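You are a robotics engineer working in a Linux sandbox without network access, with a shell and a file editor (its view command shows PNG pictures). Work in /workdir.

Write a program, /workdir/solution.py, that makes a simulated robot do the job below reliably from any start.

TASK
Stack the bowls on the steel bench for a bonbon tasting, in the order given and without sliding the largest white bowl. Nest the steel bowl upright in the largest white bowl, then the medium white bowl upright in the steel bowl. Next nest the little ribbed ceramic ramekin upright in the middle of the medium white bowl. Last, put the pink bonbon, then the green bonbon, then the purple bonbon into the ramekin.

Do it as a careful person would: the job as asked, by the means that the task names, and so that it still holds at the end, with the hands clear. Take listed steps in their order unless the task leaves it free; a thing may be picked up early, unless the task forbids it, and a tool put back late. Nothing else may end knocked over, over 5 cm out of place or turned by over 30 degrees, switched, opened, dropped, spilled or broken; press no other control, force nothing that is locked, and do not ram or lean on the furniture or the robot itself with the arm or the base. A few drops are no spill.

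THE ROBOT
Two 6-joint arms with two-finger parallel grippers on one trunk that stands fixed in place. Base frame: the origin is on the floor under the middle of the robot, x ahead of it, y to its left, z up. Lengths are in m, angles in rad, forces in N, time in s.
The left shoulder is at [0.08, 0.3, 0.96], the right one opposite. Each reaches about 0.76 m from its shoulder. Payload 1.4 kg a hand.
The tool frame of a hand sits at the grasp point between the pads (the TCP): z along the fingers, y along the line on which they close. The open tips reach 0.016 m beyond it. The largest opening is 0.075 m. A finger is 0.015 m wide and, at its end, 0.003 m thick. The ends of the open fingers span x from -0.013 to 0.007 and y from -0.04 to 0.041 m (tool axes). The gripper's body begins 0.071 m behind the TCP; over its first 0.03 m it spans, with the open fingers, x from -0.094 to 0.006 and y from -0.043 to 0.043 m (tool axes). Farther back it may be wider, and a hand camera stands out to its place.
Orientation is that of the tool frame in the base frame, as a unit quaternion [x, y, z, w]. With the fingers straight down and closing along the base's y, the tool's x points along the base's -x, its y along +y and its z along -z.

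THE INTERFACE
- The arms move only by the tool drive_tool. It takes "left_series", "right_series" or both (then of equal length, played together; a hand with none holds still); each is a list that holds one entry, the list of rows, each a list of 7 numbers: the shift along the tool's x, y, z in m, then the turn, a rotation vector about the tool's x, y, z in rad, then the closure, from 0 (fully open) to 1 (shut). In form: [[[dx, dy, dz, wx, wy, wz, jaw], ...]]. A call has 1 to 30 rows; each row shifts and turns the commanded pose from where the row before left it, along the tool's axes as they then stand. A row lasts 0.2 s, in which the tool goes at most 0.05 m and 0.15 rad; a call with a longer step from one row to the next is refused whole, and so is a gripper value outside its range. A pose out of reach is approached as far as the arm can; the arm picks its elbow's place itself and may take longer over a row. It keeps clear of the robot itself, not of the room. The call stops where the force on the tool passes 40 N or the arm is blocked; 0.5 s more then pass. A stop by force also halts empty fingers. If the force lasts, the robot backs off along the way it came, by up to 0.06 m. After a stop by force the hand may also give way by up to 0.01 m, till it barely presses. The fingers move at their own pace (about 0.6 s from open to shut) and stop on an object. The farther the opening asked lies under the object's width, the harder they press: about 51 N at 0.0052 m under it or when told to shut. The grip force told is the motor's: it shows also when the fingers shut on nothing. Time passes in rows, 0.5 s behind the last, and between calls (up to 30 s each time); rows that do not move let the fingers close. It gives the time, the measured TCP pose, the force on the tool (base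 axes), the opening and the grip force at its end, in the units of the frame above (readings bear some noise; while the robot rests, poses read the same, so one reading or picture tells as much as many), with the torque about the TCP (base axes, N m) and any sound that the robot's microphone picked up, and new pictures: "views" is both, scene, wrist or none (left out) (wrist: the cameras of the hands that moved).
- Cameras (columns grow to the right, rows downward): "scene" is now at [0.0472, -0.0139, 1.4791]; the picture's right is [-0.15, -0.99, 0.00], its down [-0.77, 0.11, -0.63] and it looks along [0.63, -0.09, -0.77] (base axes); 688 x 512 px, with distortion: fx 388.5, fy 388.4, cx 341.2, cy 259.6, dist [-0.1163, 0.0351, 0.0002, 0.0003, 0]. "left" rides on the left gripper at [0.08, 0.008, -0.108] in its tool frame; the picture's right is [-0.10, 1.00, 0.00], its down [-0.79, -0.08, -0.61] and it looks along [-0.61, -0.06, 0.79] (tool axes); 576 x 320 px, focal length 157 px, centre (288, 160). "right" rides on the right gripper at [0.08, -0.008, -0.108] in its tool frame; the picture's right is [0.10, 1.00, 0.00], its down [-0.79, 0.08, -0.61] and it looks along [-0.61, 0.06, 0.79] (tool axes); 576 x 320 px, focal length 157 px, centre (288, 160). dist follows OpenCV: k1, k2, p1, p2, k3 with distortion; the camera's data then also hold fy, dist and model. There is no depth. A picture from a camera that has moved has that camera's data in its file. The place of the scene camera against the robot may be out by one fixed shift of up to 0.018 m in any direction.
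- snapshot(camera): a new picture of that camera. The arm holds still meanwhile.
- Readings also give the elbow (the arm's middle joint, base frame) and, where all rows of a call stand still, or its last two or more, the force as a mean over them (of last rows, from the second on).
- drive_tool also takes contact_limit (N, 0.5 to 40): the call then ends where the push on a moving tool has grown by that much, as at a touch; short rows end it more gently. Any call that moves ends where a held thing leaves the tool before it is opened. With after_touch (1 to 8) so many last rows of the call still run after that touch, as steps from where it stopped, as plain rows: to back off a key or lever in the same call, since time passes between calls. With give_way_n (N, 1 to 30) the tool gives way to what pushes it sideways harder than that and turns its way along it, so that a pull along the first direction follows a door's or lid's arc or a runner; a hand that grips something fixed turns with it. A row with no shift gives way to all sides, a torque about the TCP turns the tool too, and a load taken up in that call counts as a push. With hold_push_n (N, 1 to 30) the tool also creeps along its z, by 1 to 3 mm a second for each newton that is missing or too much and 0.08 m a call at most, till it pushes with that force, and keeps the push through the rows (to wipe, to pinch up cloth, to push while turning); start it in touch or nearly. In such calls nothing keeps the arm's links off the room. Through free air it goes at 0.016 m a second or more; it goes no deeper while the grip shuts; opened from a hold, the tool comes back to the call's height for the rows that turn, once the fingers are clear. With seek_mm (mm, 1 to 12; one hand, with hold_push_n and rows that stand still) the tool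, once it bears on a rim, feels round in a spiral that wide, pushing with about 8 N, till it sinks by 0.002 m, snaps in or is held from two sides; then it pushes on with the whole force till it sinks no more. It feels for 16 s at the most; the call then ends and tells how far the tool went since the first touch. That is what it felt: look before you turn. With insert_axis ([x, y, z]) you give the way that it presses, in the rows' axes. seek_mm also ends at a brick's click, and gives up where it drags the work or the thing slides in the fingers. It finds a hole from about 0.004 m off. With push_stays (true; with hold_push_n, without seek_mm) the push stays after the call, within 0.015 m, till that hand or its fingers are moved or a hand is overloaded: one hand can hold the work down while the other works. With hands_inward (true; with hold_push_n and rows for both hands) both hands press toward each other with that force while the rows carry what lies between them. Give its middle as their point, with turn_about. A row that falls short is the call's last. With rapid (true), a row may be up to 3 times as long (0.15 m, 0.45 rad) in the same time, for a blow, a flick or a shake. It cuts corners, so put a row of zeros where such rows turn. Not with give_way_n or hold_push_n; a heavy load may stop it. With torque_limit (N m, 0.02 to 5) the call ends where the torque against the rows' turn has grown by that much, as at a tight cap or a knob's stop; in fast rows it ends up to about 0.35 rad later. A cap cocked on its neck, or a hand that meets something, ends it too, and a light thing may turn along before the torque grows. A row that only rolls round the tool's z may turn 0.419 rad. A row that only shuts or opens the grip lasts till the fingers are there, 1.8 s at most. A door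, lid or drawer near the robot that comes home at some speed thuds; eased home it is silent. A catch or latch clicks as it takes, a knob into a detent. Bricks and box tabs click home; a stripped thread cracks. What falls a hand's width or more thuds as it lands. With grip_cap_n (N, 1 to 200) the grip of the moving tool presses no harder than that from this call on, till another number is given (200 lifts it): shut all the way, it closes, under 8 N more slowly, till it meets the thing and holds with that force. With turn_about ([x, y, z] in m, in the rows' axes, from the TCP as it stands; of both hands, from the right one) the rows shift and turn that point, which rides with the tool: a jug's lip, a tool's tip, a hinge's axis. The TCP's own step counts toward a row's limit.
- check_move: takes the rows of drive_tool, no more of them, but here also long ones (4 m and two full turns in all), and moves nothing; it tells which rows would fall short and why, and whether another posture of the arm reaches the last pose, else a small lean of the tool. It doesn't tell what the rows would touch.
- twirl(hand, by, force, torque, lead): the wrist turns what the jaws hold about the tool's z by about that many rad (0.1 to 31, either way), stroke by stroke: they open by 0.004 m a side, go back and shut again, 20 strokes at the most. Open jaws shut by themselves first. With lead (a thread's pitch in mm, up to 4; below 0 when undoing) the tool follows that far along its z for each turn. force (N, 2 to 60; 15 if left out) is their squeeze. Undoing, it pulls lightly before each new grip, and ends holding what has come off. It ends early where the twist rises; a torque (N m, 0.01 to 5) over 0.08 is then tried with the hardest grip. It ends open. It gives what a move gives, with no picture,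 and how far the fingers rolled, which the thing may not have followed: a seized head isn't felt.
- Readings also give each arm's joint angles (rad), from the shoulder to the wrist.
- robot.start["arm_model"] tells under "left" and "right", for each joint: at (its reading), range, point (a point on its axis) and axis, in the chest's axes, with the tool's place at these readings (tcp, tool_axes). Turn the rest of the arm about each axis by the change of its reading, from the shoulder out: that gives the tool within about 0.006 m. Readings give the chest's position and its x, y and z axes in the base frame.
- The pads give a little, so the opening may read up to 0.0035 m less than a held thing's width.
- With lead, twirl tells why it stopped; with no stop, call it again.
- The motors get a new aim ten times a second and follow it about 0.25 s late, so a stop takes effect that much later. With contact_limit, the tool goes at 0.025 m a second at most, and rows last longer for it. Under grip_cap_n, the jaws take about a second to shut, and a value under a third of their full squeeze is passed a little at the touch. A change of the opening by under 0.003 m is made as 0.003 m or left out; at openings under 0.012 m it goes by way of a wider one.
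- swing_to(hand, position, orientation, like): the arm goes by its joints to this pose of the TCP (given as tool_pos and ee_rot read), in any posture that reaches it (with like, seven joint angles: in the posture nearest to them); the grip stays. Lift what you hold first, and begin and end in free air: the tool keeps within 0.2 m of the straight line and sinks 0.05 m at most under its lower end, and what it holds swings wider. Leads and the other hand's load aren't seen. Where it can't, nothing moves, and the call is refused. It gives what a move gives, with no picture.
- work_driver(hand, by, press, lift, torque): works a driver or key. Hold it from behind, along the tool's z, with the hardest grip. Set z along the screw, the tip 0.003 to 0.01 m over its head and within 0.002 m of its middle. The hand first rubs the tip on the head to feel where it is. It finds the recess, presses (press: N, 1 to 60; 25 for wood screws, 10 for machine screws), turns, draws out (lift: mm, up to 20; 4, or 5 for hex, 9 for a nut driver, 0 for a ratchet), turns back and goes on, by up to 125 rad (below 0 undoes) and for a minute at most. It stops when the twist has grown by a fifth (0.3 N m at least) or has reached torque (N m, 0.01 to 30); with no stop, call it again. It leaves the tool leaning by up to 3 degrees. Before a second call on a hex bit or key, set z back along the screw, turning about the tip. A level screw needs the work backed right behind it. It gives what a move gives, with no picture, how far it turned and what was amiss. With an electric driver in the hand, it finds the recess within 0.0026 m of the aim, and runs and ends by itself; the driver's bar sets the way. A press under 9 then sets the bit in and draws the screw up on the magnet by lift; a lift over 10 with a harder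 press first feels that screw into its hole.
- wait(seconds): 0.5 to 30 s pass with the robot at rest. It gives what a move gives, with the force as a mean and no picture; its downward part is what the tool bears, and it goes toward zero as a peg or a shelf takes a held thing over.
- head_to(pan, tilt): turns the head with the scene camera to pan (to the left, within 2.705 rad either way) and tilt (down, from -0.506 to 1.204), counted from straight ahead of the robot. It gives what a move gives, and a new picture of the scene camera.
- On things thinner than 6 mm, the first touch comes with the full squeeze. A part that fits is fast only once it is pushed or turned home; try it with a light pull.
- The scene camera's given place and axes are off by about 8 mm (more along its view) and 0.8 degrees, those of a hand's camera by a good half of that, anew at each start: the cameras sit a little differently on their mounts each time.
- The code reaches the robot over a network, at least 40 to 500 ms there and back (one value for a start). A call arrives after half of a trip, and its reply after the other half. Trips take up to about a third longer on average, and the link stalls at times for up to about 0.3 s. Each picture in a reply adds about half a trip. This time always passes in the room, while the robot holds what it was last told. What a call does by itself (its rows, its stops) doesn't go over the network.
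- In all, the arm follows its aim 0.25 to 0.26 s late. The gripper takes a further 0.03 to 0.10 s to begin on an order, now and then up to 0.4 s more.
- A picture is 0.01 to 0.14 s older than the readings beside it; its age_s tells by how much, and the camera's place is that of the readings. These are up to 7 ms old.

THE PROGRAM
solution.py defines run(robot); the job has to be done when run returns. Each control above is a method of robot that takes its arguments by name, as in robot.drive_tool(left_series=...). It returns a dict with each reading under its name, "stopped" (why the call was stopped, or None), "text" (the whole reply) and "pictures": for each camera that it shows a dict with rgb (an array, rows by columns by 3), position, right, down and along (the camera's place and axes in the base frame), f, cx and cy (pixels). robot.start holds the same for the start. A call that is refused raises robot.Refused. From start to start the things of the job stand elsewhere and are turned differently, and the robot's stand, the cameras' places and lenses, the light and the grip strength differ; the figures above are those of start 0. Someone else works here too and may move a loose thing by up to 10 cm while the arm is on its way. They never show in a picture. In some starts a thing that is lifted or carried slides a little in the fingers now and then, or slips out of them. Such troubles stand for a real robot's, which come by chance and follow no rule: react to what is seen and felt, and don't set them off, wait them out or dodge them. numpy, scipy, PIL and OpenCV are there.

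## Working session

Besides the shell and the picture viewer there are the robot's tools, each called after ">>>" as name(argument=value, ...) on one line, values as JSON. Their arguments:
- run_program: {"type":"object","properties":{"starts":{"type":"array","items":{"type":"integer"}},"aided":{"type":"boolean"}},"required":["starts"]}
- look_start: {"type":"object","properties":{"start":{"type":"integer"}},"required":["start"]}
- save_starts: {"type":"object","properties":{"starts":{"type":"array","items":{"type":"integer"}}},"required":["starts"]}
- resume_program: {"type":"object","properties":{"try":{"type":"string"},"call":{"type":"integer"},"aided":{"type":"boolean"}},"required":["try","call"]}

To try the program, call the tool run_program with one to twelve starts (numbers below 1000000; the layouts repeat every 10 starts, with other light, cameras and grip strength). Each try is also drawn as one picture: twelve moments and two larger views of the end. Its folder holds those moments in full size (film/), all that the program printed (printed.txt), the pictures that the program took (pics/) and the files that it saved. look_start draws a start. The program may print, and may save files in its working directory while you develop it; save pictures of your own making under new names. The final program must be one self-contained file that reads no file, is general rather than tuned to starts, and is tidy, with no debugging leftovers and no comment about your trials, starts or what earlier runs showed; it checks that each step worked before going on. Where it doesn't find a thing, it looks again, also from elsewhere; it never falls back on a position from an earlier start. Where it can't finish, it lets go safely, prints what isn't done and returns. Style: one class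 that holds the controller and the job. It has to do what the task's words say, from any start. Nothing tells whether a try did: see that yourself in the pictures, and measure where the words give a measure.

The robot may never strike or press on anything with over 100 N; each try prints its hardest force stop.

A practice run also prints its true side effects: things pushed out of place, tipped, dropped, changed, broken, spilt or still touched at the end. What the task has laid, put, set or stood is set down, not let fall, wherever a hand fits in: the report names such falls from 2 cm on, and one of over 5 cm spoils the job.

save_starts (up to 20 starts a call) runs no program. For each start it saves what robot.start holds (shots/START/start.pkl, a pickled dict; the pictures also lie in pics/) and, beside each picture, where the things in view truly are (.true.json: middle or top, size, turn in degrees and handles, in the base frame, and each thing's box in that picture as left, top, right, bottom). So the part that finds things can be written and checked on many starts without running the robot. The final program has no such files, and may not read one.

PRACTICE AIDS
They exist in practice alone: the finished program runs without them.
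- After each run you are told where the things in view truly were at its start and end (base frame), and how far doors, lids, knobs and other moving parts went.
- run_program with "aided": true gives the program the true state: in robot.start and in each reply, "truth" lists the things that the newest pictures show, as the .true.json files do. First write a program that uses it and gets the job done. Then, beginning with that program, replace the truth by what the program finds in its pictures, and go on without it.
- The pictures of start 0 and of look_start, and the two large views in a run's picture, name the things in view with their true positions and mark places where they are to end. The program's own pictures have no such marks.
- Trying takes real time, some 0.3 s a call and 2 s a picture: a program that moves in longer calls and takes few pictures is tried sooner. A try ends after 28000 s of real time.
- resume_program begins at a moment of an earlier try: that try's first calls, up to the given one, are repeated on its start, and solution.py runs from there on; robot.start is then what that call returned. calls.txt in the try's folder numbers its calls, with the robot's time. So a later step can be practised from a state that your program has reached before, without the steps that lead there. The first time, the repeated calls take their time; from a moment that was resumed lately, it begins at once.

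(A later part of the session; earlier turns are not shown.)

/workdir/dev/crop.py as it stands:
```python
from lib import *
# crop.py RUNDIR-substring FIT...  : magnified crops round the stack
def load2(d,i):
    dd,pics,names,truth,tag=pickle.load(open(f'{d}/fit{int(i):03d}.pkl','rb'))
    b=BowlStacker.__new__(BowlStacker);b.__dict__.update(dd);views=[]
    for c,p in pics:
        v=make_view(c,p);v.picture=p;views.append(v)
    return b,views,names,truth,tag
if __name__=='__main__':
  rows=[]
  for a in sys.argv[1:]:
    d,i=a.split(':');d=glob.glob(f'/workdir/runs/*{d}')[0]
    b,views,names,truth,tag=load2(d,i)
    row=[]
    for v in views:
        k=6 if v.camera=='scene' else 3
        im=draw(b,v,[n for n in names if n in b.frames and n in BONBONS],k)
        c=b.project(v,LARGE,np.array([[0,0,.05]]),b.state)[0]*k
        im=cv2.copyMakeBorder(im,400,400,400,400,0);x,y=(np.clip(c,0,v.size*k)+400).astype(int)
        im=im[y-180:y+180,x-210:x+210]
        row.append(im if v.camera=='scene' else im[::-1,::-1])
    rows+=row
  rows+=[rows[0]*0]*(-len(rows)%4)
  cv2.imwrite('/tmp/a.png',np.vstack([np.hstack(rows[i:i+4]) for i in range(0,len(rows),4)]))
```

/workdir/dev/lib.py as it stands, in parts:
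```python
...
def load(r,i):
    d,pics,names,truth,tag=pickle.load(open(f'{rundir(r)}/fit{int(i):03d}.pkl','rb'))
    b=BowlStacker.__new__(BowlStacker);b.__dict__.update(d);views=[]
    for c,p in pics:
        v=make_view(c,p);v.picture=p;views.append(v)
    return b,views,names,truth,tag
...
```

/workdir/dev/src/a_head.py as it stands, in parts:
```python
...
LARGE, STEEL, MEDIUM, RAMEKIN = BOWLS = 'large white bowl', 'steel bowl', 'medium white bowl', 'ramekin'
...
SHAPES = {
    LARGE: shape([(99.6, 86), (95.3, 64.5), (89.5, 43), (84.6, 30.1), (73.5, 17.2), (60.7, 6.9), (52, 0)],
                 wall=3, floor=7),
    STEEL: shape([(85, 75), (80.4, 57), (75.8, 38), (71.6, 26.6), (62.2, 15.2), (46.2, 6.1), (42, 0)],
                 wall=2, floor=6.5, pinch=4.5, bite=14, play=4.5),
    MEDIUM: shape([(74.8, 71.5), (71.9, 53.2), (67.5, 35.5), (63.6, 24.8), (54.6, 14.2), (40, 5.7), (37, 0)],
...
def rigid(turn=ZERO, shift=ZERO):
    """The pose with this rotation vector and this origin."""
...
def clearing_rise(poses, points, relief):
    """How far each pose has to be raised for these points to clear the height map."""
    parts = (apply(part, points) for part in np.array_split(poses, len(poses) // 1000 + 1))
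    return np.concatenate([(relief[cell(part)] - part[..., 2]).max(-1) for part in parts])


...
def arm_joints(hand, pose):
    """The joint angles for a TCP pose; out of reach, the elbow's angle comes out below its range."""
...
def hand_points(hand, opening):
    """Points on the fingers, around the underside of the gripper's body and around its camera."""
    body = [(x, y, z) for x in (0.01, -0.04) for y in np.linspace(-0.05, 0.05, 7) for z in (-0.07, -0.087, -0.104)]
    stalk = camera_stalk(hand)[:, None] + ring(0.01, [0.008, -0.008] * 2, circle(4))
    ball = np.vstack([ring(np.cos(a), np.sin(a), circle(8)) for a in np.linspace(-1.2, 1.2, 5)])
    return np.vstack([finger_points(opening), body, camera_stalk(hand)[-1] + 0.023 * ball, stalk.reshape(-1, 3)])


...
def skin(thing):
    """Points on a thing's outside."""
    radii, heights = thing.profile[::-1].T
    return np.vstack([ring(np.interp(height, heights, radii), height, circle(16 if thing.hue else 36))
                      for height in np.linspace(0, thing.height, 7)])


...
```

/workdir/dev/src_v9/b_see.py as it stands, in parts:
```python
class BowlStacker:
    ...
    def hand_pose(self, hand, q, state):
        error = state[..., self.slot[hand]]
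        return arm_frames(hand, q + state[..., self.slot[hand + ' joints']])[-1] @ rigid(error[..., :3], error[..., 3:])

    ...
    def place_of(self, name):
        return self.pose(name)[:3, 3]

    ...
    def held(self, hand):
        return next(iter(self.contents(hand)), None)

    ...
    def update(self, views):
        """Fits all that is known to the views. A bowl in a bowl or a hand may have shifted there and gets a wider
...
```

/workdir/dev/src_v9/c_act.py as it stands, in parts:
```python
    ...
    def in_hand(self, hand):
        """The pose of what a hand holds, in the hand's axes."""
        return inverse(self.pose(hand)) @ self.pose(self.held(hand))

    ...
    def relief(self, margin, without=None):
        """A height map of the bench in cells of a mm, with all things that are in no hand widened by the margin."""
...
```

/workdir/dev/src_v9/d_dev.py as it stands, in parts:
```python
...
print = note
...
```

```bash
cd /workdir/dev; cat > path.py <<'EOF'
from crop import *
d,fit,call,hand=sys.argv[1:5];call=int(call)
b,views,names,truth,tag=load2('/workdir/runs/'+d,fit);b.update(views)
L=pickle.load(open(f'/workdir/runs/{d}/log.pkl','rb'));rows=L[call-1][1][hand+'_series'][0]
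arm=b.arms[hand];P=arm.command;held=b.held(hand);ih=b.in_hand(hand);rel=b.relief(0);ram=b.place_of(RAMEKIN)
print(len(rows),'rows; bias',arm.bias*1e3)
for i,r in enumerate(rows):
    P=P@rigid(r[3:6],r[:3]);q=arm_joints(hand,P)-arm.bias;T=b.hand_pose(hand,q,b.state);B=T@ih
    print(i+1,'step %.0f mm %.0f mrad'%(np.linalg.norm(r[:3])*1e3,np.linalg.norm(r[3:6])*1e3),'foot',((B[:3,3]-ram*[1,1,0])*1e3).round(),'tilt %.0f'%np.degrees(np.arccos(B[2,2])),'clear bonbon %.0f hand %.0f'%(-clearing_rise(B[None],skin(SHAPES[held]),rel)[0]*1e3,-clearing_rise(T[None],hand_points(hand,.028),rel)[0]*1e3),(q*1e3).round())
EOF
python path.py 043_start68 39 238 left | cut -c1-170; python path.py 041_start53 48 324 left | tail -9| cut -c1-170;  python path.py 041_start51 50 338 right | tail -9| cut -c1-170
```

```text
27 rows; bias [  1.42   0.43 -10.47   4.43  -1.79  -3.63]
1 step 3 mm 3 mrad foot [-85. 436. 915.] tilt 1 clear bonbon 15 hand 17 [-265.  532. 1467.  549.  905. -746.]
2 step 22 mm 21 mrad foot [-81. 415. 921.] tilt 1 clear bonbon 21 hand 23 [-219.  499. 1509.  486.  926. -686.]
3 step 21 mm 15 mrad foot [-77. 396. 922.] tilt 1 clear bonbon 22 hand 24 [-175.  483. 1540.  430.  946. -630.]
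4 step 21 mm 15 mrad foot [-72. 376. 924.] tilt 2 clear bonbon 23 hand 24 [-131.  471. 1564.  378.  969. -575.]
5 step 21 mm 15 mrad foot [-68. 357. 925.] tilt 3 clear bonbon 25 hand 23 [ -87.  463. 1582.  329.  994. -523.]
6 step 21 mm 15 mrad foot [-64. 337. 927.] tilt 3 clear bonbon 26 hand 23 [ -43.  460. 1594.  285. 1020. -473.]
7 step 21 mm 15 mrad foot [-59. 318. 928.] tilt 4 clear bonbon 27 hand 23 [   2.  460. 1600.  245. 1048. -426.]
8 step 23 mm 18 mrad foot [-56. 298. 918.] tilt 3 clear bonbon 17 hand 13 [  45.  487. 1601.  209. 1077. -381.]
9 step 23 mm 22 mrad foot [-49. 279. 927.] tilt 4 clear bonbon 14 hand 20 [  88.  490. 1574.  194. 1108. -338.]
10 step 21 mm 14 mrad foot [-45. 259. 929.] tilt 5 clear bonbon 14 hand 14 [ 131.  501. 1564.  166. 1139. -298.]
11 step 21 mm 14 mrad foot [-40. 240. 929.] tilt 6 clear bonbon 10 hand 19 [ 173.  516. 1549.  140. 1171. -261.]
12 step 21 mm 14 mrad foot [-36. 220. 927.] tilt 6 clear bonbon 26 hand 15 [ 214.  538. 1536.  107. 1204. -226.]
13 step 20 mm 14 mrad foot [-32. 201. 929.] tilt 7 clear bonbon 27 hand 14 [ 254.  559. 1508.   92. 1236. -193.]
14 step 20 mm 13 mrad foot [-27. 181. 930.] tilt 8 clear bonbon 28 hand 14 [ 292.  583. 1475.   81. 1268. -162.]
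15 step 20 mm 13 mrad foot [-23. 161. 931.] tilt 8 clear bonbon 29 hand 14 [ 330.  611. 1435.   74. 1301. -134.]
16 step 17 mm 4 mrad foot [-22. 152. 945.] tilt 8 clear bonbon 43 hand 28 [ 348.  616. 1370.  134. 1317. -120.]
17 step 19 mm 7 mrad foot [-20. 142. 961.] tilt 8 clear bonbon 59 hand 43 [ 366.  620. 1305.  186. 1333. -107.]
18 step 19 mm 6 mrad foot [-17. 132. 977.] tilt 9 clear bonbon 74 hand 58 [ 384.  635. 1223.  244. 1349.  -94.]
19 step 18 mm 7 mrad foot [-15. 123. 992.] tilt 9 clear bonbon 90 hand 72 [ 401.  650. 1142.  302. 1364.  -82.]
20 step 20 mm 13 mrad foot [-11. 103. 996.] tilt 10 clear bonbon 12 hand 10 [ 435.  694. 1064.  320. 1395.  -59.]
21 step 20 mm 13 mrad foot [ -7.  84. 996.] tilt 10 clear bonbon 7 hand 12 [ 468.  744.  988.  332. 1426.  -37.]
22 step 20 mm 13 mrad foot [ -3.  64. 994.] tilt 11 clear bonbon 7 hand 12 [ 499.  800.  908.  342. 1456.  -17.]
23 step 20 mm 12 mrad foot [  2.  45. 994.] tilt 11 clear bonbon 25 hand 16 [ 529.  866.  800.  371. 1485.    1.]
24 step 25 mm 20 mrad foot [  7.  25. 981.] tilt 13 clear bonbon 17 hand 14 [ 558.  930.  752.  334. 1514.   19.]
25 step 21 mm 6 mrad foot [ 10.   6. 973.] tilt 13 clear bonbon 24 hand 18 [ 585. 1017.  621.  374. 1541.   35.]
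26 step 20 mm 62 mrad foot [ 15. -14. 971.] tilt 16 clear bonbon 37 hand 20 [ 612. 1043.  635.  273. 1568.   50.]
27 step 0 mm 0 mrad foot [ 15. -14. 971.] tilt 16 clear bonbon 37 hand 20 [ 612. 1043.  635.  273. 1568.   50.]
7 step 18 mm 36 mrad foot [-53. 115. 979.] tilt 8 clear bonbon 77 hand 81 [ 421.  762.  778. 1062. 1314. -350.]
8 step 17 mm 37 mrad foot [-51. 106. 994.] tilt 9 clear bonbon 91 hand 68 [ 436.  795.  666. 1115. 1333. -303.]
9 step 20 mm 77 mrad foot [-43.  87. 998.] tilt 11 clear bonbon 10 hand 17 [ 466.  820.  624. 1075. 1376. -214.]
10 step 17 mm 73 mrad foot [-39.  70. 995.] tilt 13 clear bonbon 11 hand 16 [ 496.  824.  646. 1006. 1423. -128.]
11 step 19 mm 78 mrad foot [-32.  51. 997.] tilt 16 clear bonbon 9 hand 16 [ 526.  849.  617.  959. 1475.  -46.]
12 step 23 mm 68 mrad foot [-27.  34. 982.] tilt 17 clear bonbon 16 hand 21 [ 556.  877.  637.  894. 1531.   33.]
13 step 19 mm 78 mrad foot [-20.  16. 979.] tilt 19 clear bonbon 46 hand 24 [ 585.  909.  615.  842. 1589.  110.]
14 step 25 mm 70 mrad foot [-16.  -1. 960.] tilt 20 clear bonbon 27 hand 16 [ 615.  937.  651.  760. 1651.  184.]
15 step 0 mm 0 mrad foot [-16.  -1. 960.] tilt 20 clear bonbon 27 hand 16 [ 615.  937.  651.  760. 1651.  184.]
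5 step 19 mm 46 mrad foot [ -67.   91. 1012.] tilt 10 clear bonbon 109 hand 59 [ 504.  913.  616.  661. 1514.   23.]
6 step 19 mm 70 mrad foot [ -56.   76. 1009.] tilt 11 clear bonbon 22 hand 34 [ 482.  904.  651.  628. 1548.   56.]
7 step 22 mm 70 mrad foot [-43.  63. 998.] tilt 11 clear bonbon 11 hand 13 [ 460.  940.  623.  625. 1584.   88.]
8 step 19 mm 70 mrad foot [-31.  48. 996.] tilt 11 clear bonbon 10 hand 13 [ 439.  955.  608.  618. 1620.  121.]
9 step 21 mm 70 mrad foot [-21.  33. 985.] tilt 11 clear bonbon 17 hand 19 [ 418.  968.  626.  593. 1657.  153.]
10 step 23 mm 70 mrad foot [-10.  18. 972.] tilt 11 clear bonbon 29 hand 17 [ 398.  993.  630.  569. 1695.  186.]
11 step 22 mm 72 mrad foot [  1.   3. 961.] tilt 12 clear bonbon 17 hand 12 [ 378. 1001.  670.  509. 1733.  219.]
12 step 25 mm 87 mrad foot [ 14. -11. 978.] tilt 15 clear bonbon 44 hand 21 [ 359. 1007.  626.  501. 1773.  251.]
13 step 0 mm 0 mrad foot [ 14. -11. 978.] tilt 15 clear bonbon 44 hand 21 [ 359. 1007.  626.  501. 1773.  251.]
```

```bash
cd /workdir/dev; ls; cat build.sh; wc -l src/*.py; cat src/a_head.py
```

```text
an1.py
an2.py
bl.py
build.sh
cal.py
cal2.py
capscan.py
carry.py
carry2.py
carry3.py
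chk.py
cl.py
cl2.py
closings.pkl
col.py
crop.py
crop2.py
crop3.py
crop4.py
decoy.py
drift.py
e1.py
e11.py
e12.py
e13.py
e14.py
e15.py
e20.py
e21.py
e22.py
e23.py
e24.py
e25.py
e26.py
e27.py
e28.py
ed.py
endpos.py
fing.py
fric.py
fz.py
ga.py
gf.py
gf2.py
gg.py
grips.py
held.py
hf.py
ho.py
inhand.py
jw.py
k.py
kin.py
lar.py
lar2.py
lib.py
look.py
loss.py
m2.py
mine.py
moved.py
near.py
ov.py
ov2.pkl
ov2.py
ov3.py
path.py
pin.py
prof.py
prof2.py
prof3.py
prof4.py
reach.py
reach2.py
reg.pkl
reg.py
reg2.pkl
reg2.py
res4.pkl
rim.py
rp.py
rp1.py
show.py
slog.py
src
src_v1
src_v2
src_v3
src_v4
src_v5
src_v6
src_v7
src_v7b
src_v8
src_v9
steps.py
study.py
summ.py
t1.py
t57.py
t_plan.py
t_survey.py
t_tilt.py
tz.py
vis.py
win.py
zoom.py
zr.py
zz.py
#!/bin/bash
cd /workdir/dev
if [ "$1" = clean ]; then cat src/a_head.py src/b_see.py src/c_act.py > ../solution.py; else cat src/a_head.py src/b_see.py src/c_act.py src/d_dev.py > ../solution.py; fi
python -m py_compile ../solution.py && wc -l ../solution.py; rm -rf ../__pycache__
   448 src/a_head.py
   473 src/b_see.py
   569 src/c_act.py
    97 src/d_dev.py
    27 src/x_drop.py
    69 src/x_exp.py
    61 src/x_exp10.py
    63 src/x_exp11.py
    47 src/x_exp2.py
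    62 src/x_exp3.py
    53 src/x_exp4.py
    57 src/x_exp5.py
    59 src/x_exp6.py
    52 src/x_exp7.py
    62 src/x_exp8.py
    70 src/x_exp9.py
    16 src/x_jaw1.py
    13 src/x_press.py
     5 src/x_steel.py
  2303 total
"""Nests a steel bowl, a white bowl and a ramekin in a large bowl, then lays three bonbons in the ramekin.

One Kalman filter holds the places of the things together with the errors of the arms and cameras; each look fits the
things' outlines to the pictures. Grips are planned on a height map of the bench, and the soft joints are servoed to
their aims with their friction and load allowed for.
"""
from collections import Counter
from functools import partial
from types import SimpleNamespace

import cv2
import numpy as np
from scipy.ndimage import maximum_filter, maximum_filter1d
from scipy.spatial.transform import Rotation

X, Y, Z = np.eye(3)
ZERO = np.zeros(3)
MM = 0.001
BENCH = 0.9
MAP_SIZE = np.array([1200, 2200])
SIDE = {'left': 1, 'right': -1}
OTHER = {'left': 'right', 'right': 'left'}
TRIES = 15
CLIMB = 1.5  # how steeply a load rises ahead of what is in its way
DETOUR = 4  # the cost of passing a thing on to the other hand
MARGINS = 0.003, 0.007  # the least and the wished gap between the hand and the things
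BOWL_REACH, BONBON_REACH = 0.77, 0.72  # how far from an arm's base these things can stand and still be taken

# Ways to take a thing where room is short: the extra cost, the opening, and where the fingers stop short of their aim.
BOWL_TAKES = (0, 0.032, ZERO), (3, 0.018, ZERO), (4, 0.032, 0.005 * Z)
BONBON_TAKES = (0, 0.046, ZERO), (3, 0.039, ZERO), (12, 0.039, -0.004 * Y)

# The arm: link lengths, the TCP in the last joint's axes, and for each joint the range used, its dead band and how far
# it gives per N m. Near full stretch, STRETCH is a change of the joints that hardly moves the hand.
UPPER_ARM, FOREARM, WRIST, ELBOW_OFFSET = 0.264, 0.2523, 0.074, 0.24
TCP = np.array([0.044, 0, 0.1663])
LIMITS = np.array([[-2.4, 2.4], [-1.45, 1.98], [0.61, 2.95], [-1.46, 1.46], [0.12, 3.02], [-1.98, 1.98]])
DEAD_BAND = np.array([3, 12, 5, 4, 3.5, 2]) * 0.001
SOFTNESS = np.array([0.0125, 0.0125, 0.0125, 0.067, 0.067, 0.067])
STRETCH = np.array([0, 1, -2, 1, 0, 0])
MOST_BIAS = 0.06

# The hand, in tool axes: the lowest corner of a slanted finger and the edges that the hand's camera sees of one finger.
WIDEST, RELEASE = 0.075, 0.005
LIGHT_GRIP = 1.45
CORNER = np.array([0.005, 0, 0.0135])
CORNER_HEIGHT = 0.003  # over the bench when the fingertips rest on it
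FINGER_EDGES = (
    np.array([(6, 1.4, 10.3), (6.3, 6.1, -15.2), (5.8, 15.5, -36.1), (6.6, 21.2, -52.2)]) * MM,
    np.array([(-10.6, 0, 12.3), (-27.8, 0, -12.3), (-46.7, 0, -41.5)]) * MM,
)


def shape(profile, wall=0, floor=0, pinch=29, bite=0, play=0, hue=None, narrowest=0, aim=0, lean=64):
    """A round thing, given in mm and degrees: its outer (radius, height) from the top down, the width at which the
    fingers take it and the lean beyond which they meet too little of it. Of a bowl also its wall and floor, how deep
    it is taken and how far off the middle it may be nested. Of a bonbon its range of hues, the narrowest good grip and
    how far before its middle the fingers come down."""
    profile = np.array(profile) * MM
    takes, weight = (BONBON_TAKES, 0.1) if hue else (BOWL_TAKES, 2.0)
    return SimpleNamespace(profile=profile, radius=profile[:, 0].max(), height=profile[0, 1], foot=profile[-1, 0],
                           wall=wall * MM, floor=floor * MM, pinch=pinch * MM, bite=bite * MM, play=play * MM, hue=hue,
                           narrowest=narrowest * MM, aim=aim * MM, lean=np.radians(lean), takes=takes, weight=weight)


LARGE, STEEL, MEDIUM, RAMEKIN = BOWLS = 'large white bowl', 'steel bowl', 'medium white bowl', 'ramekin'
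PINK, GREEN, PURPLE = BONBONS = 'pink bonbon', 'green bonbon', 'purple bonbon'
SHAPES = {
    LARGE: shape([(99.6, 86), (95.3, 64.5), (89.5, 43), (84.6, 30.1), (73.5, 17.2), (60.7, 6.9), (52, 0)],
                 wall=3, floor=7),
    STEEL: shape([(85, 75), (80.4, 57), (75.8, 38), (71.6, 26.6), (62.2, 15.2), (46.2, 6.1), (42, 0)],
                 wall=2, floor=6.5, pinch=4.5, bite=14, play=4.5),
    MEDIUM: shape([(74.8, 71.5), (71.9, 53.2), (67.5, 35.5), (63.6, 24.8), (54.6, 14.2), (40, 5.7), (37, 0)],
                  wall=3, floor=7.5, pinch=5, bite=13, play=3.5),
    RAMEKIN: shape([(45, 46), (44, 20), (43, 0)], wall=4, floor=8, pinch=8, bite=13, play=2.5),
    PINK: shape([(14, 15), (14.5, 14), (14.5, 0)], hue=(327, 371), narrowest=21.5, aim=-1),
    GREEN: shape([(0.5, 24), (15.2, 6), (15.2, 0)], hue=(68, 132), narrowest=25.5, aim=3, lean=44),
    PURPLE: shape([(0.1, 19), (4.7, 18), (8.4, 15.6), (12.4, 10), (14.1, 5), (14.6, 0)],
                  hue=(260, 314), narrowest=25.5, aim=1.8, lean=30),
}
STRAY_HUE = 24, 56
STEPS = {STEEL: LARGE, MEDIUM: STEEL, RAMEKIN: MEDIUM, PINK: RAMEKIN, GREEN: RAMEKIN, PURPLE: RAMEKIN}


# Geometry. Poses are 4 x 4 matrices; these functions also take stacks of them.

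def unit(v):
    return v / np.maximum(np.linalg.norm(v, axis=-1, keepdims=True), 1e-12)


def rigid(turn=ZERO, shift=ZERO):
    """The pose with this rotation vector and this origin."""
    turn, shift = np.broadcast_arrays(np.asarray(turn, float), np.asarray(shift, float))
    pose = np.zeros(turn.shape[:-1] + (4, 4))
    pose[..., :3, :3] = Rotation.from_rotvec(turn.reshape(-1, 3).copy()).as_matrix().reshape(turn.shape + (3,))
    pose[..., :3, 3] = shift
    pose[..., 3, 3] = 1
    return pose


def along(axis, amount):
    return np.multiply.outer(amount, axis)


def from_axes(x, y, z, origin):
    pose = np.eye(4)
    pose[:3] = np.array([x, y, z, origin], float).T
    pose[:3, :3] = Rotation.from_matrix(pose[:3, :3]).as_matrix()
    return pose


def inverse(pose):
    result = np.swapaxes(pose, -1, -2).copy()
    result[..., :3, 3] = -(result[..., :3, :3] @ pose[..., :3, 3:])[..., 0]
    result[..., 3, :3] = 0
    return result


def apply(pose, points):
    return points @ np.swapaxes(pose[..., :3, :3], -1, -2) + pose[..., None, :3, 3]


def turned(pose, turn, pivot):
    """The pose after a turn about a point, both in base axes."""
    return rigid(turn, pivot) @ rigid(shift=-pivot) @ pose


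def raised(pose, height):
    return rigid(shift=along(Z, height)) @ pose


def backed_off(pose, distance):
    """A hand's pose after drawing up and back within the plane between its fingers."""
    return pose @ rigid(shift=distance * unit(unit(pose[2, :3] * [1, 0, 1]) - 0.4 * Z))


def difference(a, b):
    """The turn and the shift that lead from pose a to pose b, in a's axes."""
    step = inverse(a) @ b
    return Rotation.from_matrix(step[:3, :3]).as_rotvec(), step[:3, 3]


def between(a, b, step=0.025):
    """Poses along the straight way from a to b, without a."""
    turn, shift = difference(a, b)
    count = int(max(np.linalg.norm(shift) / step, np.linalg.norm(turn) / 0.14)) + 1
    part = np.arange(1, count + 1) / count
    return a @ rigid(along(turn, part), along(shift, part))


def ring(radius, height, angles):
    radius, height, angles = np.broadcast_arrays(radius, height, angles)
    return np.stack([radius * np.cos(angles), radius * np.sin(angles), height], -1)


def circle(count):
    return np.arange(count) * 2 * np.pi / count


def derivative(function, point):
    """A function's value and its slope along each of the point's entries."""
    values = function(point + np.vstack([np.zeros(len(point)), 1e-5 * np.eye(len(point))]))
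    return values[0], np.moveaxis(values[1:] - values[0], 0, -1) / 1e-5


def cell(points):
    """The row and the column of the height map over these points."""
    index = np.clip(np.rint(points[..., :2] / MM).astype(int) + [0, MAP_SIZE[1] // 2], 0, MAP_SIZE - 1)
    return index[..., 0], index[..., 1]


def clearing_rise(poses, points, relief):
    """How far each pose has to be raised for these points to clear the height map."""
    parts = (apply(part, points) for part in np.array_split(poses, len(poses) // 1000 + 1))
    return np.concatenate([(relief[cell(part)] - part[..., 2]).max(-1) for part in parts])


# The arm and the hand.

def arm_base(hand):
    return np.array([0.06, 0.3 * SIDE[hand], 0.96])


def span(hand, points):
    return np.linalg.norm(points[..., :2] - arm_base(hand)[:2], axis=-1)


def within_reach(points, reach):
    return (np.minimum(span('left', points), span('right', points)) < reach) & (points[..., 0] > 0.4)


def outward(hand, point):
    """The level direction from an arm's base to a point."""
    return unit((point - arm_base(hand)) * [1, 1, 0])


def heading(hand, point):
    return np.arctan2(*outward(hand, point)[1::-1])


def arm_frames(hand, q):
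    """The frames of shoulder, elbow, wrist, last joint and TCP at these joint angles."""
    side = SIDE[hand]
    yaw, lift, bend, pitch, swivel, roll = np.moveaxis(q, -1, 0)
    shoulder = rigid(along(Z, -side * yaw), arm_base(hand)) @ rigid(along(Y, lift), 0.02 * X)
    elbow = shoulder @ rigid(along(Y, bend - ELBOW_OFFSET), UPPER_ARM * Z)
    wrist = elbow @ rigid(along(Y, pitch + ELBOW_OFFSET), FOREARM * Z)
    last = wrist @ rigid(along(X, side * (np.pi / 2 - swivel)), WRIST * Z) @ rigid(along(Z, -side * roll))
    return shoulder, elbow, wrist, last, last @ rigid(shift=TCP)


def arm_joints(hand, pose):
    """The joint angles for a TCP pose; out of reach, the elbow's angle comes out below its range."""
    side, axes = SIDE[hand], pose[..., :3, :3]
    last = pose[..., :3, 3] - axes @ TCP - arm_base(hand)
    yaw = np.arctan2(last[..., 1], last[..., 0])
    cos, sin = np.cos(yaw)[..., None], np.sin(yaw)[..., None]
    ahead = cos * axes[..., 0, :] + sin * axes[..., 1, :]
    across = cos * axes[..., 1, :] - sin * axes[..., 0, :]
    lean = (np.arctan2(ahead[..., 2], axes[..., 2, 2]) + 1) % (2 * np.pi) - 1
    out = np.hypot(last[..., 0], last[..., 1]) - WRIST * np.sin(lean) - 0.02
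    up = last[..., 2] - WRIST * np.cos(lean)
    stretch = (out ** 2 + up ** 2 - UPPER_ARM ** 2 - FOREARM ** 2) / (2 * UPPER_ARM * FOREARM)
    bend = np.where(stretch > 1, 1 - stretch, np.arccos(np.clip(stretch, -1, 1)))
    lift = np.arctan2(out, up) - np.arctan2(FOREARM * np.sin(bend), UPPER_ARM + FOREARM * np.cos(bend))
    swivel = np.pi / 2 + side * np.arcsin(np.clip(across[..., 2], -1, 1))
    roll = -side * np.arctan2(across[..., 0], across[..., 1])
    return np.stack([-side * yaw, lift, bend + ELBOW_OFFSET, lean - lift - bend - ELBOW_OFFSET, swivel, roll], -1)


def pointing(position, yaw, pitch):
    """A TCP pose whose fingers lean out from straight down by pitch, toward this yaw, and close level."""
    return rigid(yaw * Z, position) @ rigid((np.pi - pitch) * Y)


def parking_pose(hand):
    return pointing([0.25, 0.55 * SIDE[hand], 1.1], SIDE[hand] * np.pi / 4, np.pi / 6)


def finger_points(opening):
    """Points on the faces of both fingers, closest together near the tips."""
    z = np.array([16, 12, 8, 4, 0, -4, -8, -12, -16, -21, -26, -31, -36, -42, -48, -55, -62, -71]) * MM
    thickness = np.interp(-z, np.array([-16, 15, 36, 52]) * MM, np.array([2.5, 6, 15.5, 21]) * MM)
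    under = np.minimum(0.007, CORNER.sum() - z)
    upper = -np.interp(-z, np.array([-16, 10, 22, 34, 42, 50]) * MM, np.array([8, 27, 42, 60, 75, 94]) * MM)
    faces = (0, 0), (0, 0.5), (0, 1), (0.2, 1), (0.45, 1), (0.7, 1), (1, 1), (1, 0), (0.5, 0)
    one = np.vstack([np.c_[under + a * (upper - under), opening / 2 + b * thickness, z] for a, b in faces])
    return np.vstack([one, one * [1, -1, 1]])


def camera_stalk(hand):
    """Points along the stalk of a hand's camera; the last is the middle of the camera's body."""
    return np.linspace([-0.015, 0, -0.125], [0.087, 0.009 * SIDE[hand], -0.117], 11)


def hand_points(hand, opening):
    """Points on the fingers, around the underside of the gripper's body and around its camera."""
    body = [(x, y, z) for x in (0.01, -0.04) for y in np.linspace(-0.05, 0.05, 7) for z in (-0.07, -0.087, -0.104)]
    stalk = camera_stalk(hand)[:, None] + ring(0.01, [0.008, -0.008] * 2, circle(4))
    ball = np.vstack([ring(np.cos(a), np.sin(a), circle(8)) for a in np.linspace(-1.2, 1.2, 5)])
    return np.vstack([finger_points(opening), body, camera_stalk(hand)[-1] + 0.023 * ball, stalk.reshape(-1, 3)])


# The things.

def skin(thing):
    """Points on a thing's outside."""
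    radii, heights = thing.profile[::-1].T
    return np.vstack([ring(np.interp(height, heights, radii), height, circle(16 if thing.hue else 36))
                      for height in np.linspace(0, thing.height, 7)])


def grips_on(thing):
    """The hand's poses, in the thing's axes, for taking a bowl by the side of its rim or a bonbon by its flanks, and
    their costs."""
    if thing.hue:
        down, corner, senses = -Z, CORNER_HEIGHT * Z - thing.aim * Y, (1,)
    else:
        (radius, height), (lower_radius, lower_height) = thing.profile[:2]
        down, senses = unit(np.array([lower_radius - radius, 0, lower_height - height])), (1, -1)
        corner = np.array([radius - thing.wall / 2, 0, height]) + thing.bite * down
    poses, costs = [], []
    for pitch in np.radians(np.arange(24, 65, 4) if thing.hue else np.arange(28, 73, 4)):
        cos, sin = np.cos(pitch), np.sin(pitch)
        overhang = thing.bite * sin / cos - min(thing.bite * cos / sin, 0.015 * cos)
        for sense in senses:
            x, z = sin * down - cos * sense * Y, cos * down + sin * sense * Y
            poses.append(from_axes(x, np.cross(z, x), z, corner + 0.4 * overhang * sense * Y) @ rigid(shift=-CORNER))
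            costs.append((max(pitch - thing.lean, 0) / 0.09) ** 2)
    return np.array(poses), np.array(costs)


def outline(thing, eye, step):
    """Points and tangents of a thing's silhouette and a bowl's rim as seen from the eye, all in the thing's axes."""
    profile, facing = thing.profile, np.arctan2(eye[1], eye[0])
    slope = np.diff(profile[:, 0]) / np.diff(profile[:, 1])
    grazing = np.arccos(np.clip((profile[:-1, 0] + slope * (eye[2] - profile[:-1, 1])) / np.hypot(*eye[:2]), -1, 1))
    curves = []
    if thing.wall:
        from_above = eye[2] > thing.height + 0.004
        angles = np.linspace(-1, 1, 61) * (np.pi if from_above else grazing[0])
        inner_edge = np.clip(2 * np.cos(angles) + 0.5, 0, 1) * from_above
        curves.append(ring(thing.radius - thing.wall * inner_edge, thing.height, facing + angles))
    corners = np.array([(angle, *profile[i + end]) for i, angle in enumerate(grazing) for end in (0, 1)])
    grazed = np.flatnonzero(np.sin(corners[:, 0]) > 1e-6)
    if len(grazed):
        corners = corners[max(grazed[0] - 1, 0):grazed[-1] + 2]
        place = np.linspace(0, len(corners) - 1, 8 * len(corners))
        angle, radius, height = (np.interp(place, np.arange(len(corners)), column) for column in corners.T)
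        curves += [ring(radius, height, facing + sense * angle) for sense in (1, -1)]
    points, tangents = sample(curves, step)
    clear_of_shadow = points[:, 2] > 0.11 * thing.height
    return points[clear_of_shadow], tangents[clear_of_shadow]


def sample(curves, step):
    """Evenly spaced points on some polylines, and the tangents there."""
    points, tangents = [np.zeros((0, 3))], [np.zeros((0, 3))]
    for curve in curves:
        length = np.r_[0, np.cumsum(np.linalg.norm(np.diff(curve, axis=0), axis=1))]
        place = np.arange(step / 2, length[-1], step)
        behind, here, ahead = (np.stack([np.interp(place + shift, length, column) for column in curve.T], -1)
                               for shift in (-MM, 0, MM))
        points.append(here)
        tangents.append(unit(ahead - behind))
    return np.vstack(points), np.vstack(tangents)


def behind_wall(thing, points, eye):
    """Which points a bowl hides from the eye, all in the bowl's axes."""
    sight = unit(eye - points)
    nearest = -((points - Z * thing.height / 2) * sight).sum(1)
    reach = np.maximum(nearest[:, None] + np.linspace(-1.15, 1.15, 40) * thing.radius, 0)
    ray = points[:, None] + np.minimum(reach, np.linalg.norm(eye - points, axis=1)[:, None])[..., None] * sight[:, None]
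    wall = np.interp(ray[..., 2], thing.profile[::-1, 1], thing.profile[::-1, 0], left=0)
    inside = np.hypot(ray[..., 0], ray[..., 1]) < wall
    below_rim = ray[:, 1:, 2] + ray[:, :-1, 2] < 2 * thing.height + 0.002
    return ((inside[:, 1:] != inside[:, :-1]) & below_rim).any(1)


def top_heights(thing, margin):
    """The height of a thing's upper surface at each mm from its axis, widened by the margin."""
    radius, (outer, height) = np.arange(0, thing.radius + margin + 2 * MM, MM), thing.profile.T
    if thing.hue:
        top = np.interp(radius, outer[:-1], height[:-1])
    else:
        top = np.maximum(np.interp(radius, outer[::-1] - thing.wall, height[::-1]), thing.floor)
    top[radius > thing.radius] = -1
    return maximum_filter1d(top, 2 * round(margin / MM) + 1)


# The pictures.

def make_view(camera, picture):
    """A picture with its lens, its gradients, its hues and the distance to the nearest edge of each direction."""
    rgb = picture['rgb'].astype(np.float32)
    soft = cv2.GaussianBlur(16 * np.sqrt(rgb + 8), (0, 0), 0.8)
    dx, dy = cv2.Sobel(soft, -1, 1, 0) / 8, cv2.Sobel(soft, -1, 0, 1) / 8
    xx, yy, xy = (dx * dx).mean(-1), (dy * dy).mean(-1), (dx * dy).mean(-1)
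    strength, normal = np.sqrt(xx + yy), np.arctan2(2 * xy, xx - yy) / 2
    grain = max(np.percentile(strength, 30), 0.25)
    edges = cv2.Canny(*((40 * strength * part(normal)).astype(np.int16) for part in (np.cos, np.sin)),
                      80 * grain, 160 * grain, L2gradient=True) > 0
    distance = [cv2.distanceTransform((~edges | (np.abs(np.sin(normal - angle)) > 0.34)).astype(np.uint8),
                                      cv2.DIST_L2, 3) for angle in circle(12) / 2]
    grey = rgb.mean(-1)
    light = (grey >= np.percentile(grey, 50)) & (rgb.max(-1) < 250)
    white = np.median(rgb[light] / grey[light][:, None], axis=0) if light.any() else np.ones(3, np.float32)
    hsv = cv2.cvtColor(cv2.GaussianBlur(rgb, (0, 0), 0.7) / white / 255, cv2.COLOR_RGB2HSV)
    patches = {name: blobs(hsv, *SHAPES[name].hue) for name in BONBONS}
    patches[PINK] = [blob for blob in patches[PINK] if blob.saturation < 0.5]
    return SimpleNamespace(
        camera=camera, size=np.array(rgb.shape[1::-1]), dx=dx, dy=dy, grain=grain, distance=np.array(distance),
        hsv=hsv, blobs=patches,
        focal=np.array([picture['f'], picture.get('fy', picture['f'])]),
        centre=np.array([picture['cx'], picture['cy']]), dist=np.array(picture.get('dist', np.zeros(5)), float))


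def camera_pose(picture):
    return from_axes(picture['right'], picture['down'], picture['along'], picture['position'])


def to_pixels(view, points):
    flat = points[..., :2] / np.maximum(points[..., 2:], MM)
    square = np.minimum(flat[..., :1] ** 2 + flat[..., 1:] ** 2, 3)
    return flat * (1 + view.dist[0] * square + view.dist[1] * square ** 2) * view.focal + view.centre


def to_ray(view, pixel):
    flat = cv2.undistortPoints(((pixel - view.centre) / view.focal).reshape(1, 1, 2), np.eye(3), view.dist)
    return np.r_[flat.ravel(), 1]


def edge_distance(view, pixels, normals):
    """How far each pixel lies from an edge with about this normal."""
    direction = np.rint(np.arctan2(normals[..., 1], normals[..., 0]) * 12 / np.pi).astype(int) % 12
    index = np.clip(np.rint(pixels).astype(int), 0, view.size - 1)
    return view.distance[direction, index[..., 1], index[..., 0]]


def nearest_edges(view, pixels, normals, reach):
    """For each pixel the offset along its normal to the best edge within reach, and that edge's clarity (0 to 1)."""
    offsets = np.arange(-reach, reach + 0.1, 0.5)
    line = (pixels[:, None] + offsets[:, None] * normals[:, None]).astype(np.float32)
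    dx, dy = (cv2.remap(image, line[..., 0], line[..., 1], cv2.INTER_CUBIC) for image in (view.dx, view.dy))
    nx, ny = normals.T[:, :, None, None]
    across, lengthwise = (np.sqrt((part ** 2).mean(-1)) for part in (dx * nx + dy * ny, dx * ny - dy * nx))
    before, here, after = across[:, :-2], across[:, 1:-1], across[:, 2:]
    clarity = np.maximum(across - 1.5 * lengthwise - view.grain, 0)[:, 1:-1] * (here >= np.maximum(before, after))
    best = np.arange(len(pixels)), np.argmax(np.sqrt(clarity) * np.exp(-(offsets[1:-1] / reach) ** 2 * 2), axis=1)
    fine = 0.25 * (before - after)[best] / np.minimum((before + after - 2 * here)[best], -1e-6)
    return offsets[1:-1][best[1]] + np.clip(fine, -0.5, 0.5), clarity[best] / (clarity[best] + 3 * view.grain)


def without_edges(view, contours):
    """The view less the edges along these contours."""
    taken = np.zeros(view.size[::-1], np.uint8)
    for contour in contours:
        ends = contour.pixels[:, None] + (contour.normals[:, ::-1] * [1, -1])[:, None] * [[-2], [2]]
        cv2.polylines(taken, np.rint(ends).astype(np.int32), False, 1, 2)
    distance = [cv2.distanceTransform(taken | (part > 0), cv2.DIST_L2, 3) for part in view.distance]
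    return SimpleNamespace(**{**vars(view), 'distance': np.array(distance)})


def patch(pixels):
    """The middle and the area of the hull of some pixels."""
    moments = cv2.moments(cv2.convexHull(pixels.astype(np.float32)))
    if moments['m00'] < 1:
        return pixels.mean(0), 1.0
    return np.array([moments['m10'], moments['m01']]) / moments['m00'], moments['m00']


def blobs(hsv, low, high):
    """The patches with hues in this range, less their pale reflections, each with its middle, area and saturation."""
    hues, saturation, value = np.moveaxis(hsv, -1, 0)
    mask = ((hues - low) % 360 < high - low) & (saturation > 0.19) & (saturation * value > 0.018)
    mask = cv2.morphologyEx(mask.astype(np.uint8), cv2.MORPH_OPEN, np.ones((3, 3), np.uint8))
    count, labels, boxes, _ = cv2.connectedComponentsWithStats(mask)
    found = []
    for label in range(1, count):
        left, top, width, height, size = boxes[label]
        if size >= 12:
            box = np.s_[top:top + height, left:left + width]
            own = labels[box] == label
            typical = np.median(saturation[box][own])
            middle, area = patch(np.argwhere(own & (saturation[box] > 0.78 * typical))[:, ::-1] + [left, top])
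            found.append(SimpleNamespace(middle=middle, area=area + 2 * area ** 0.5, saturation=typical))
    return found
```

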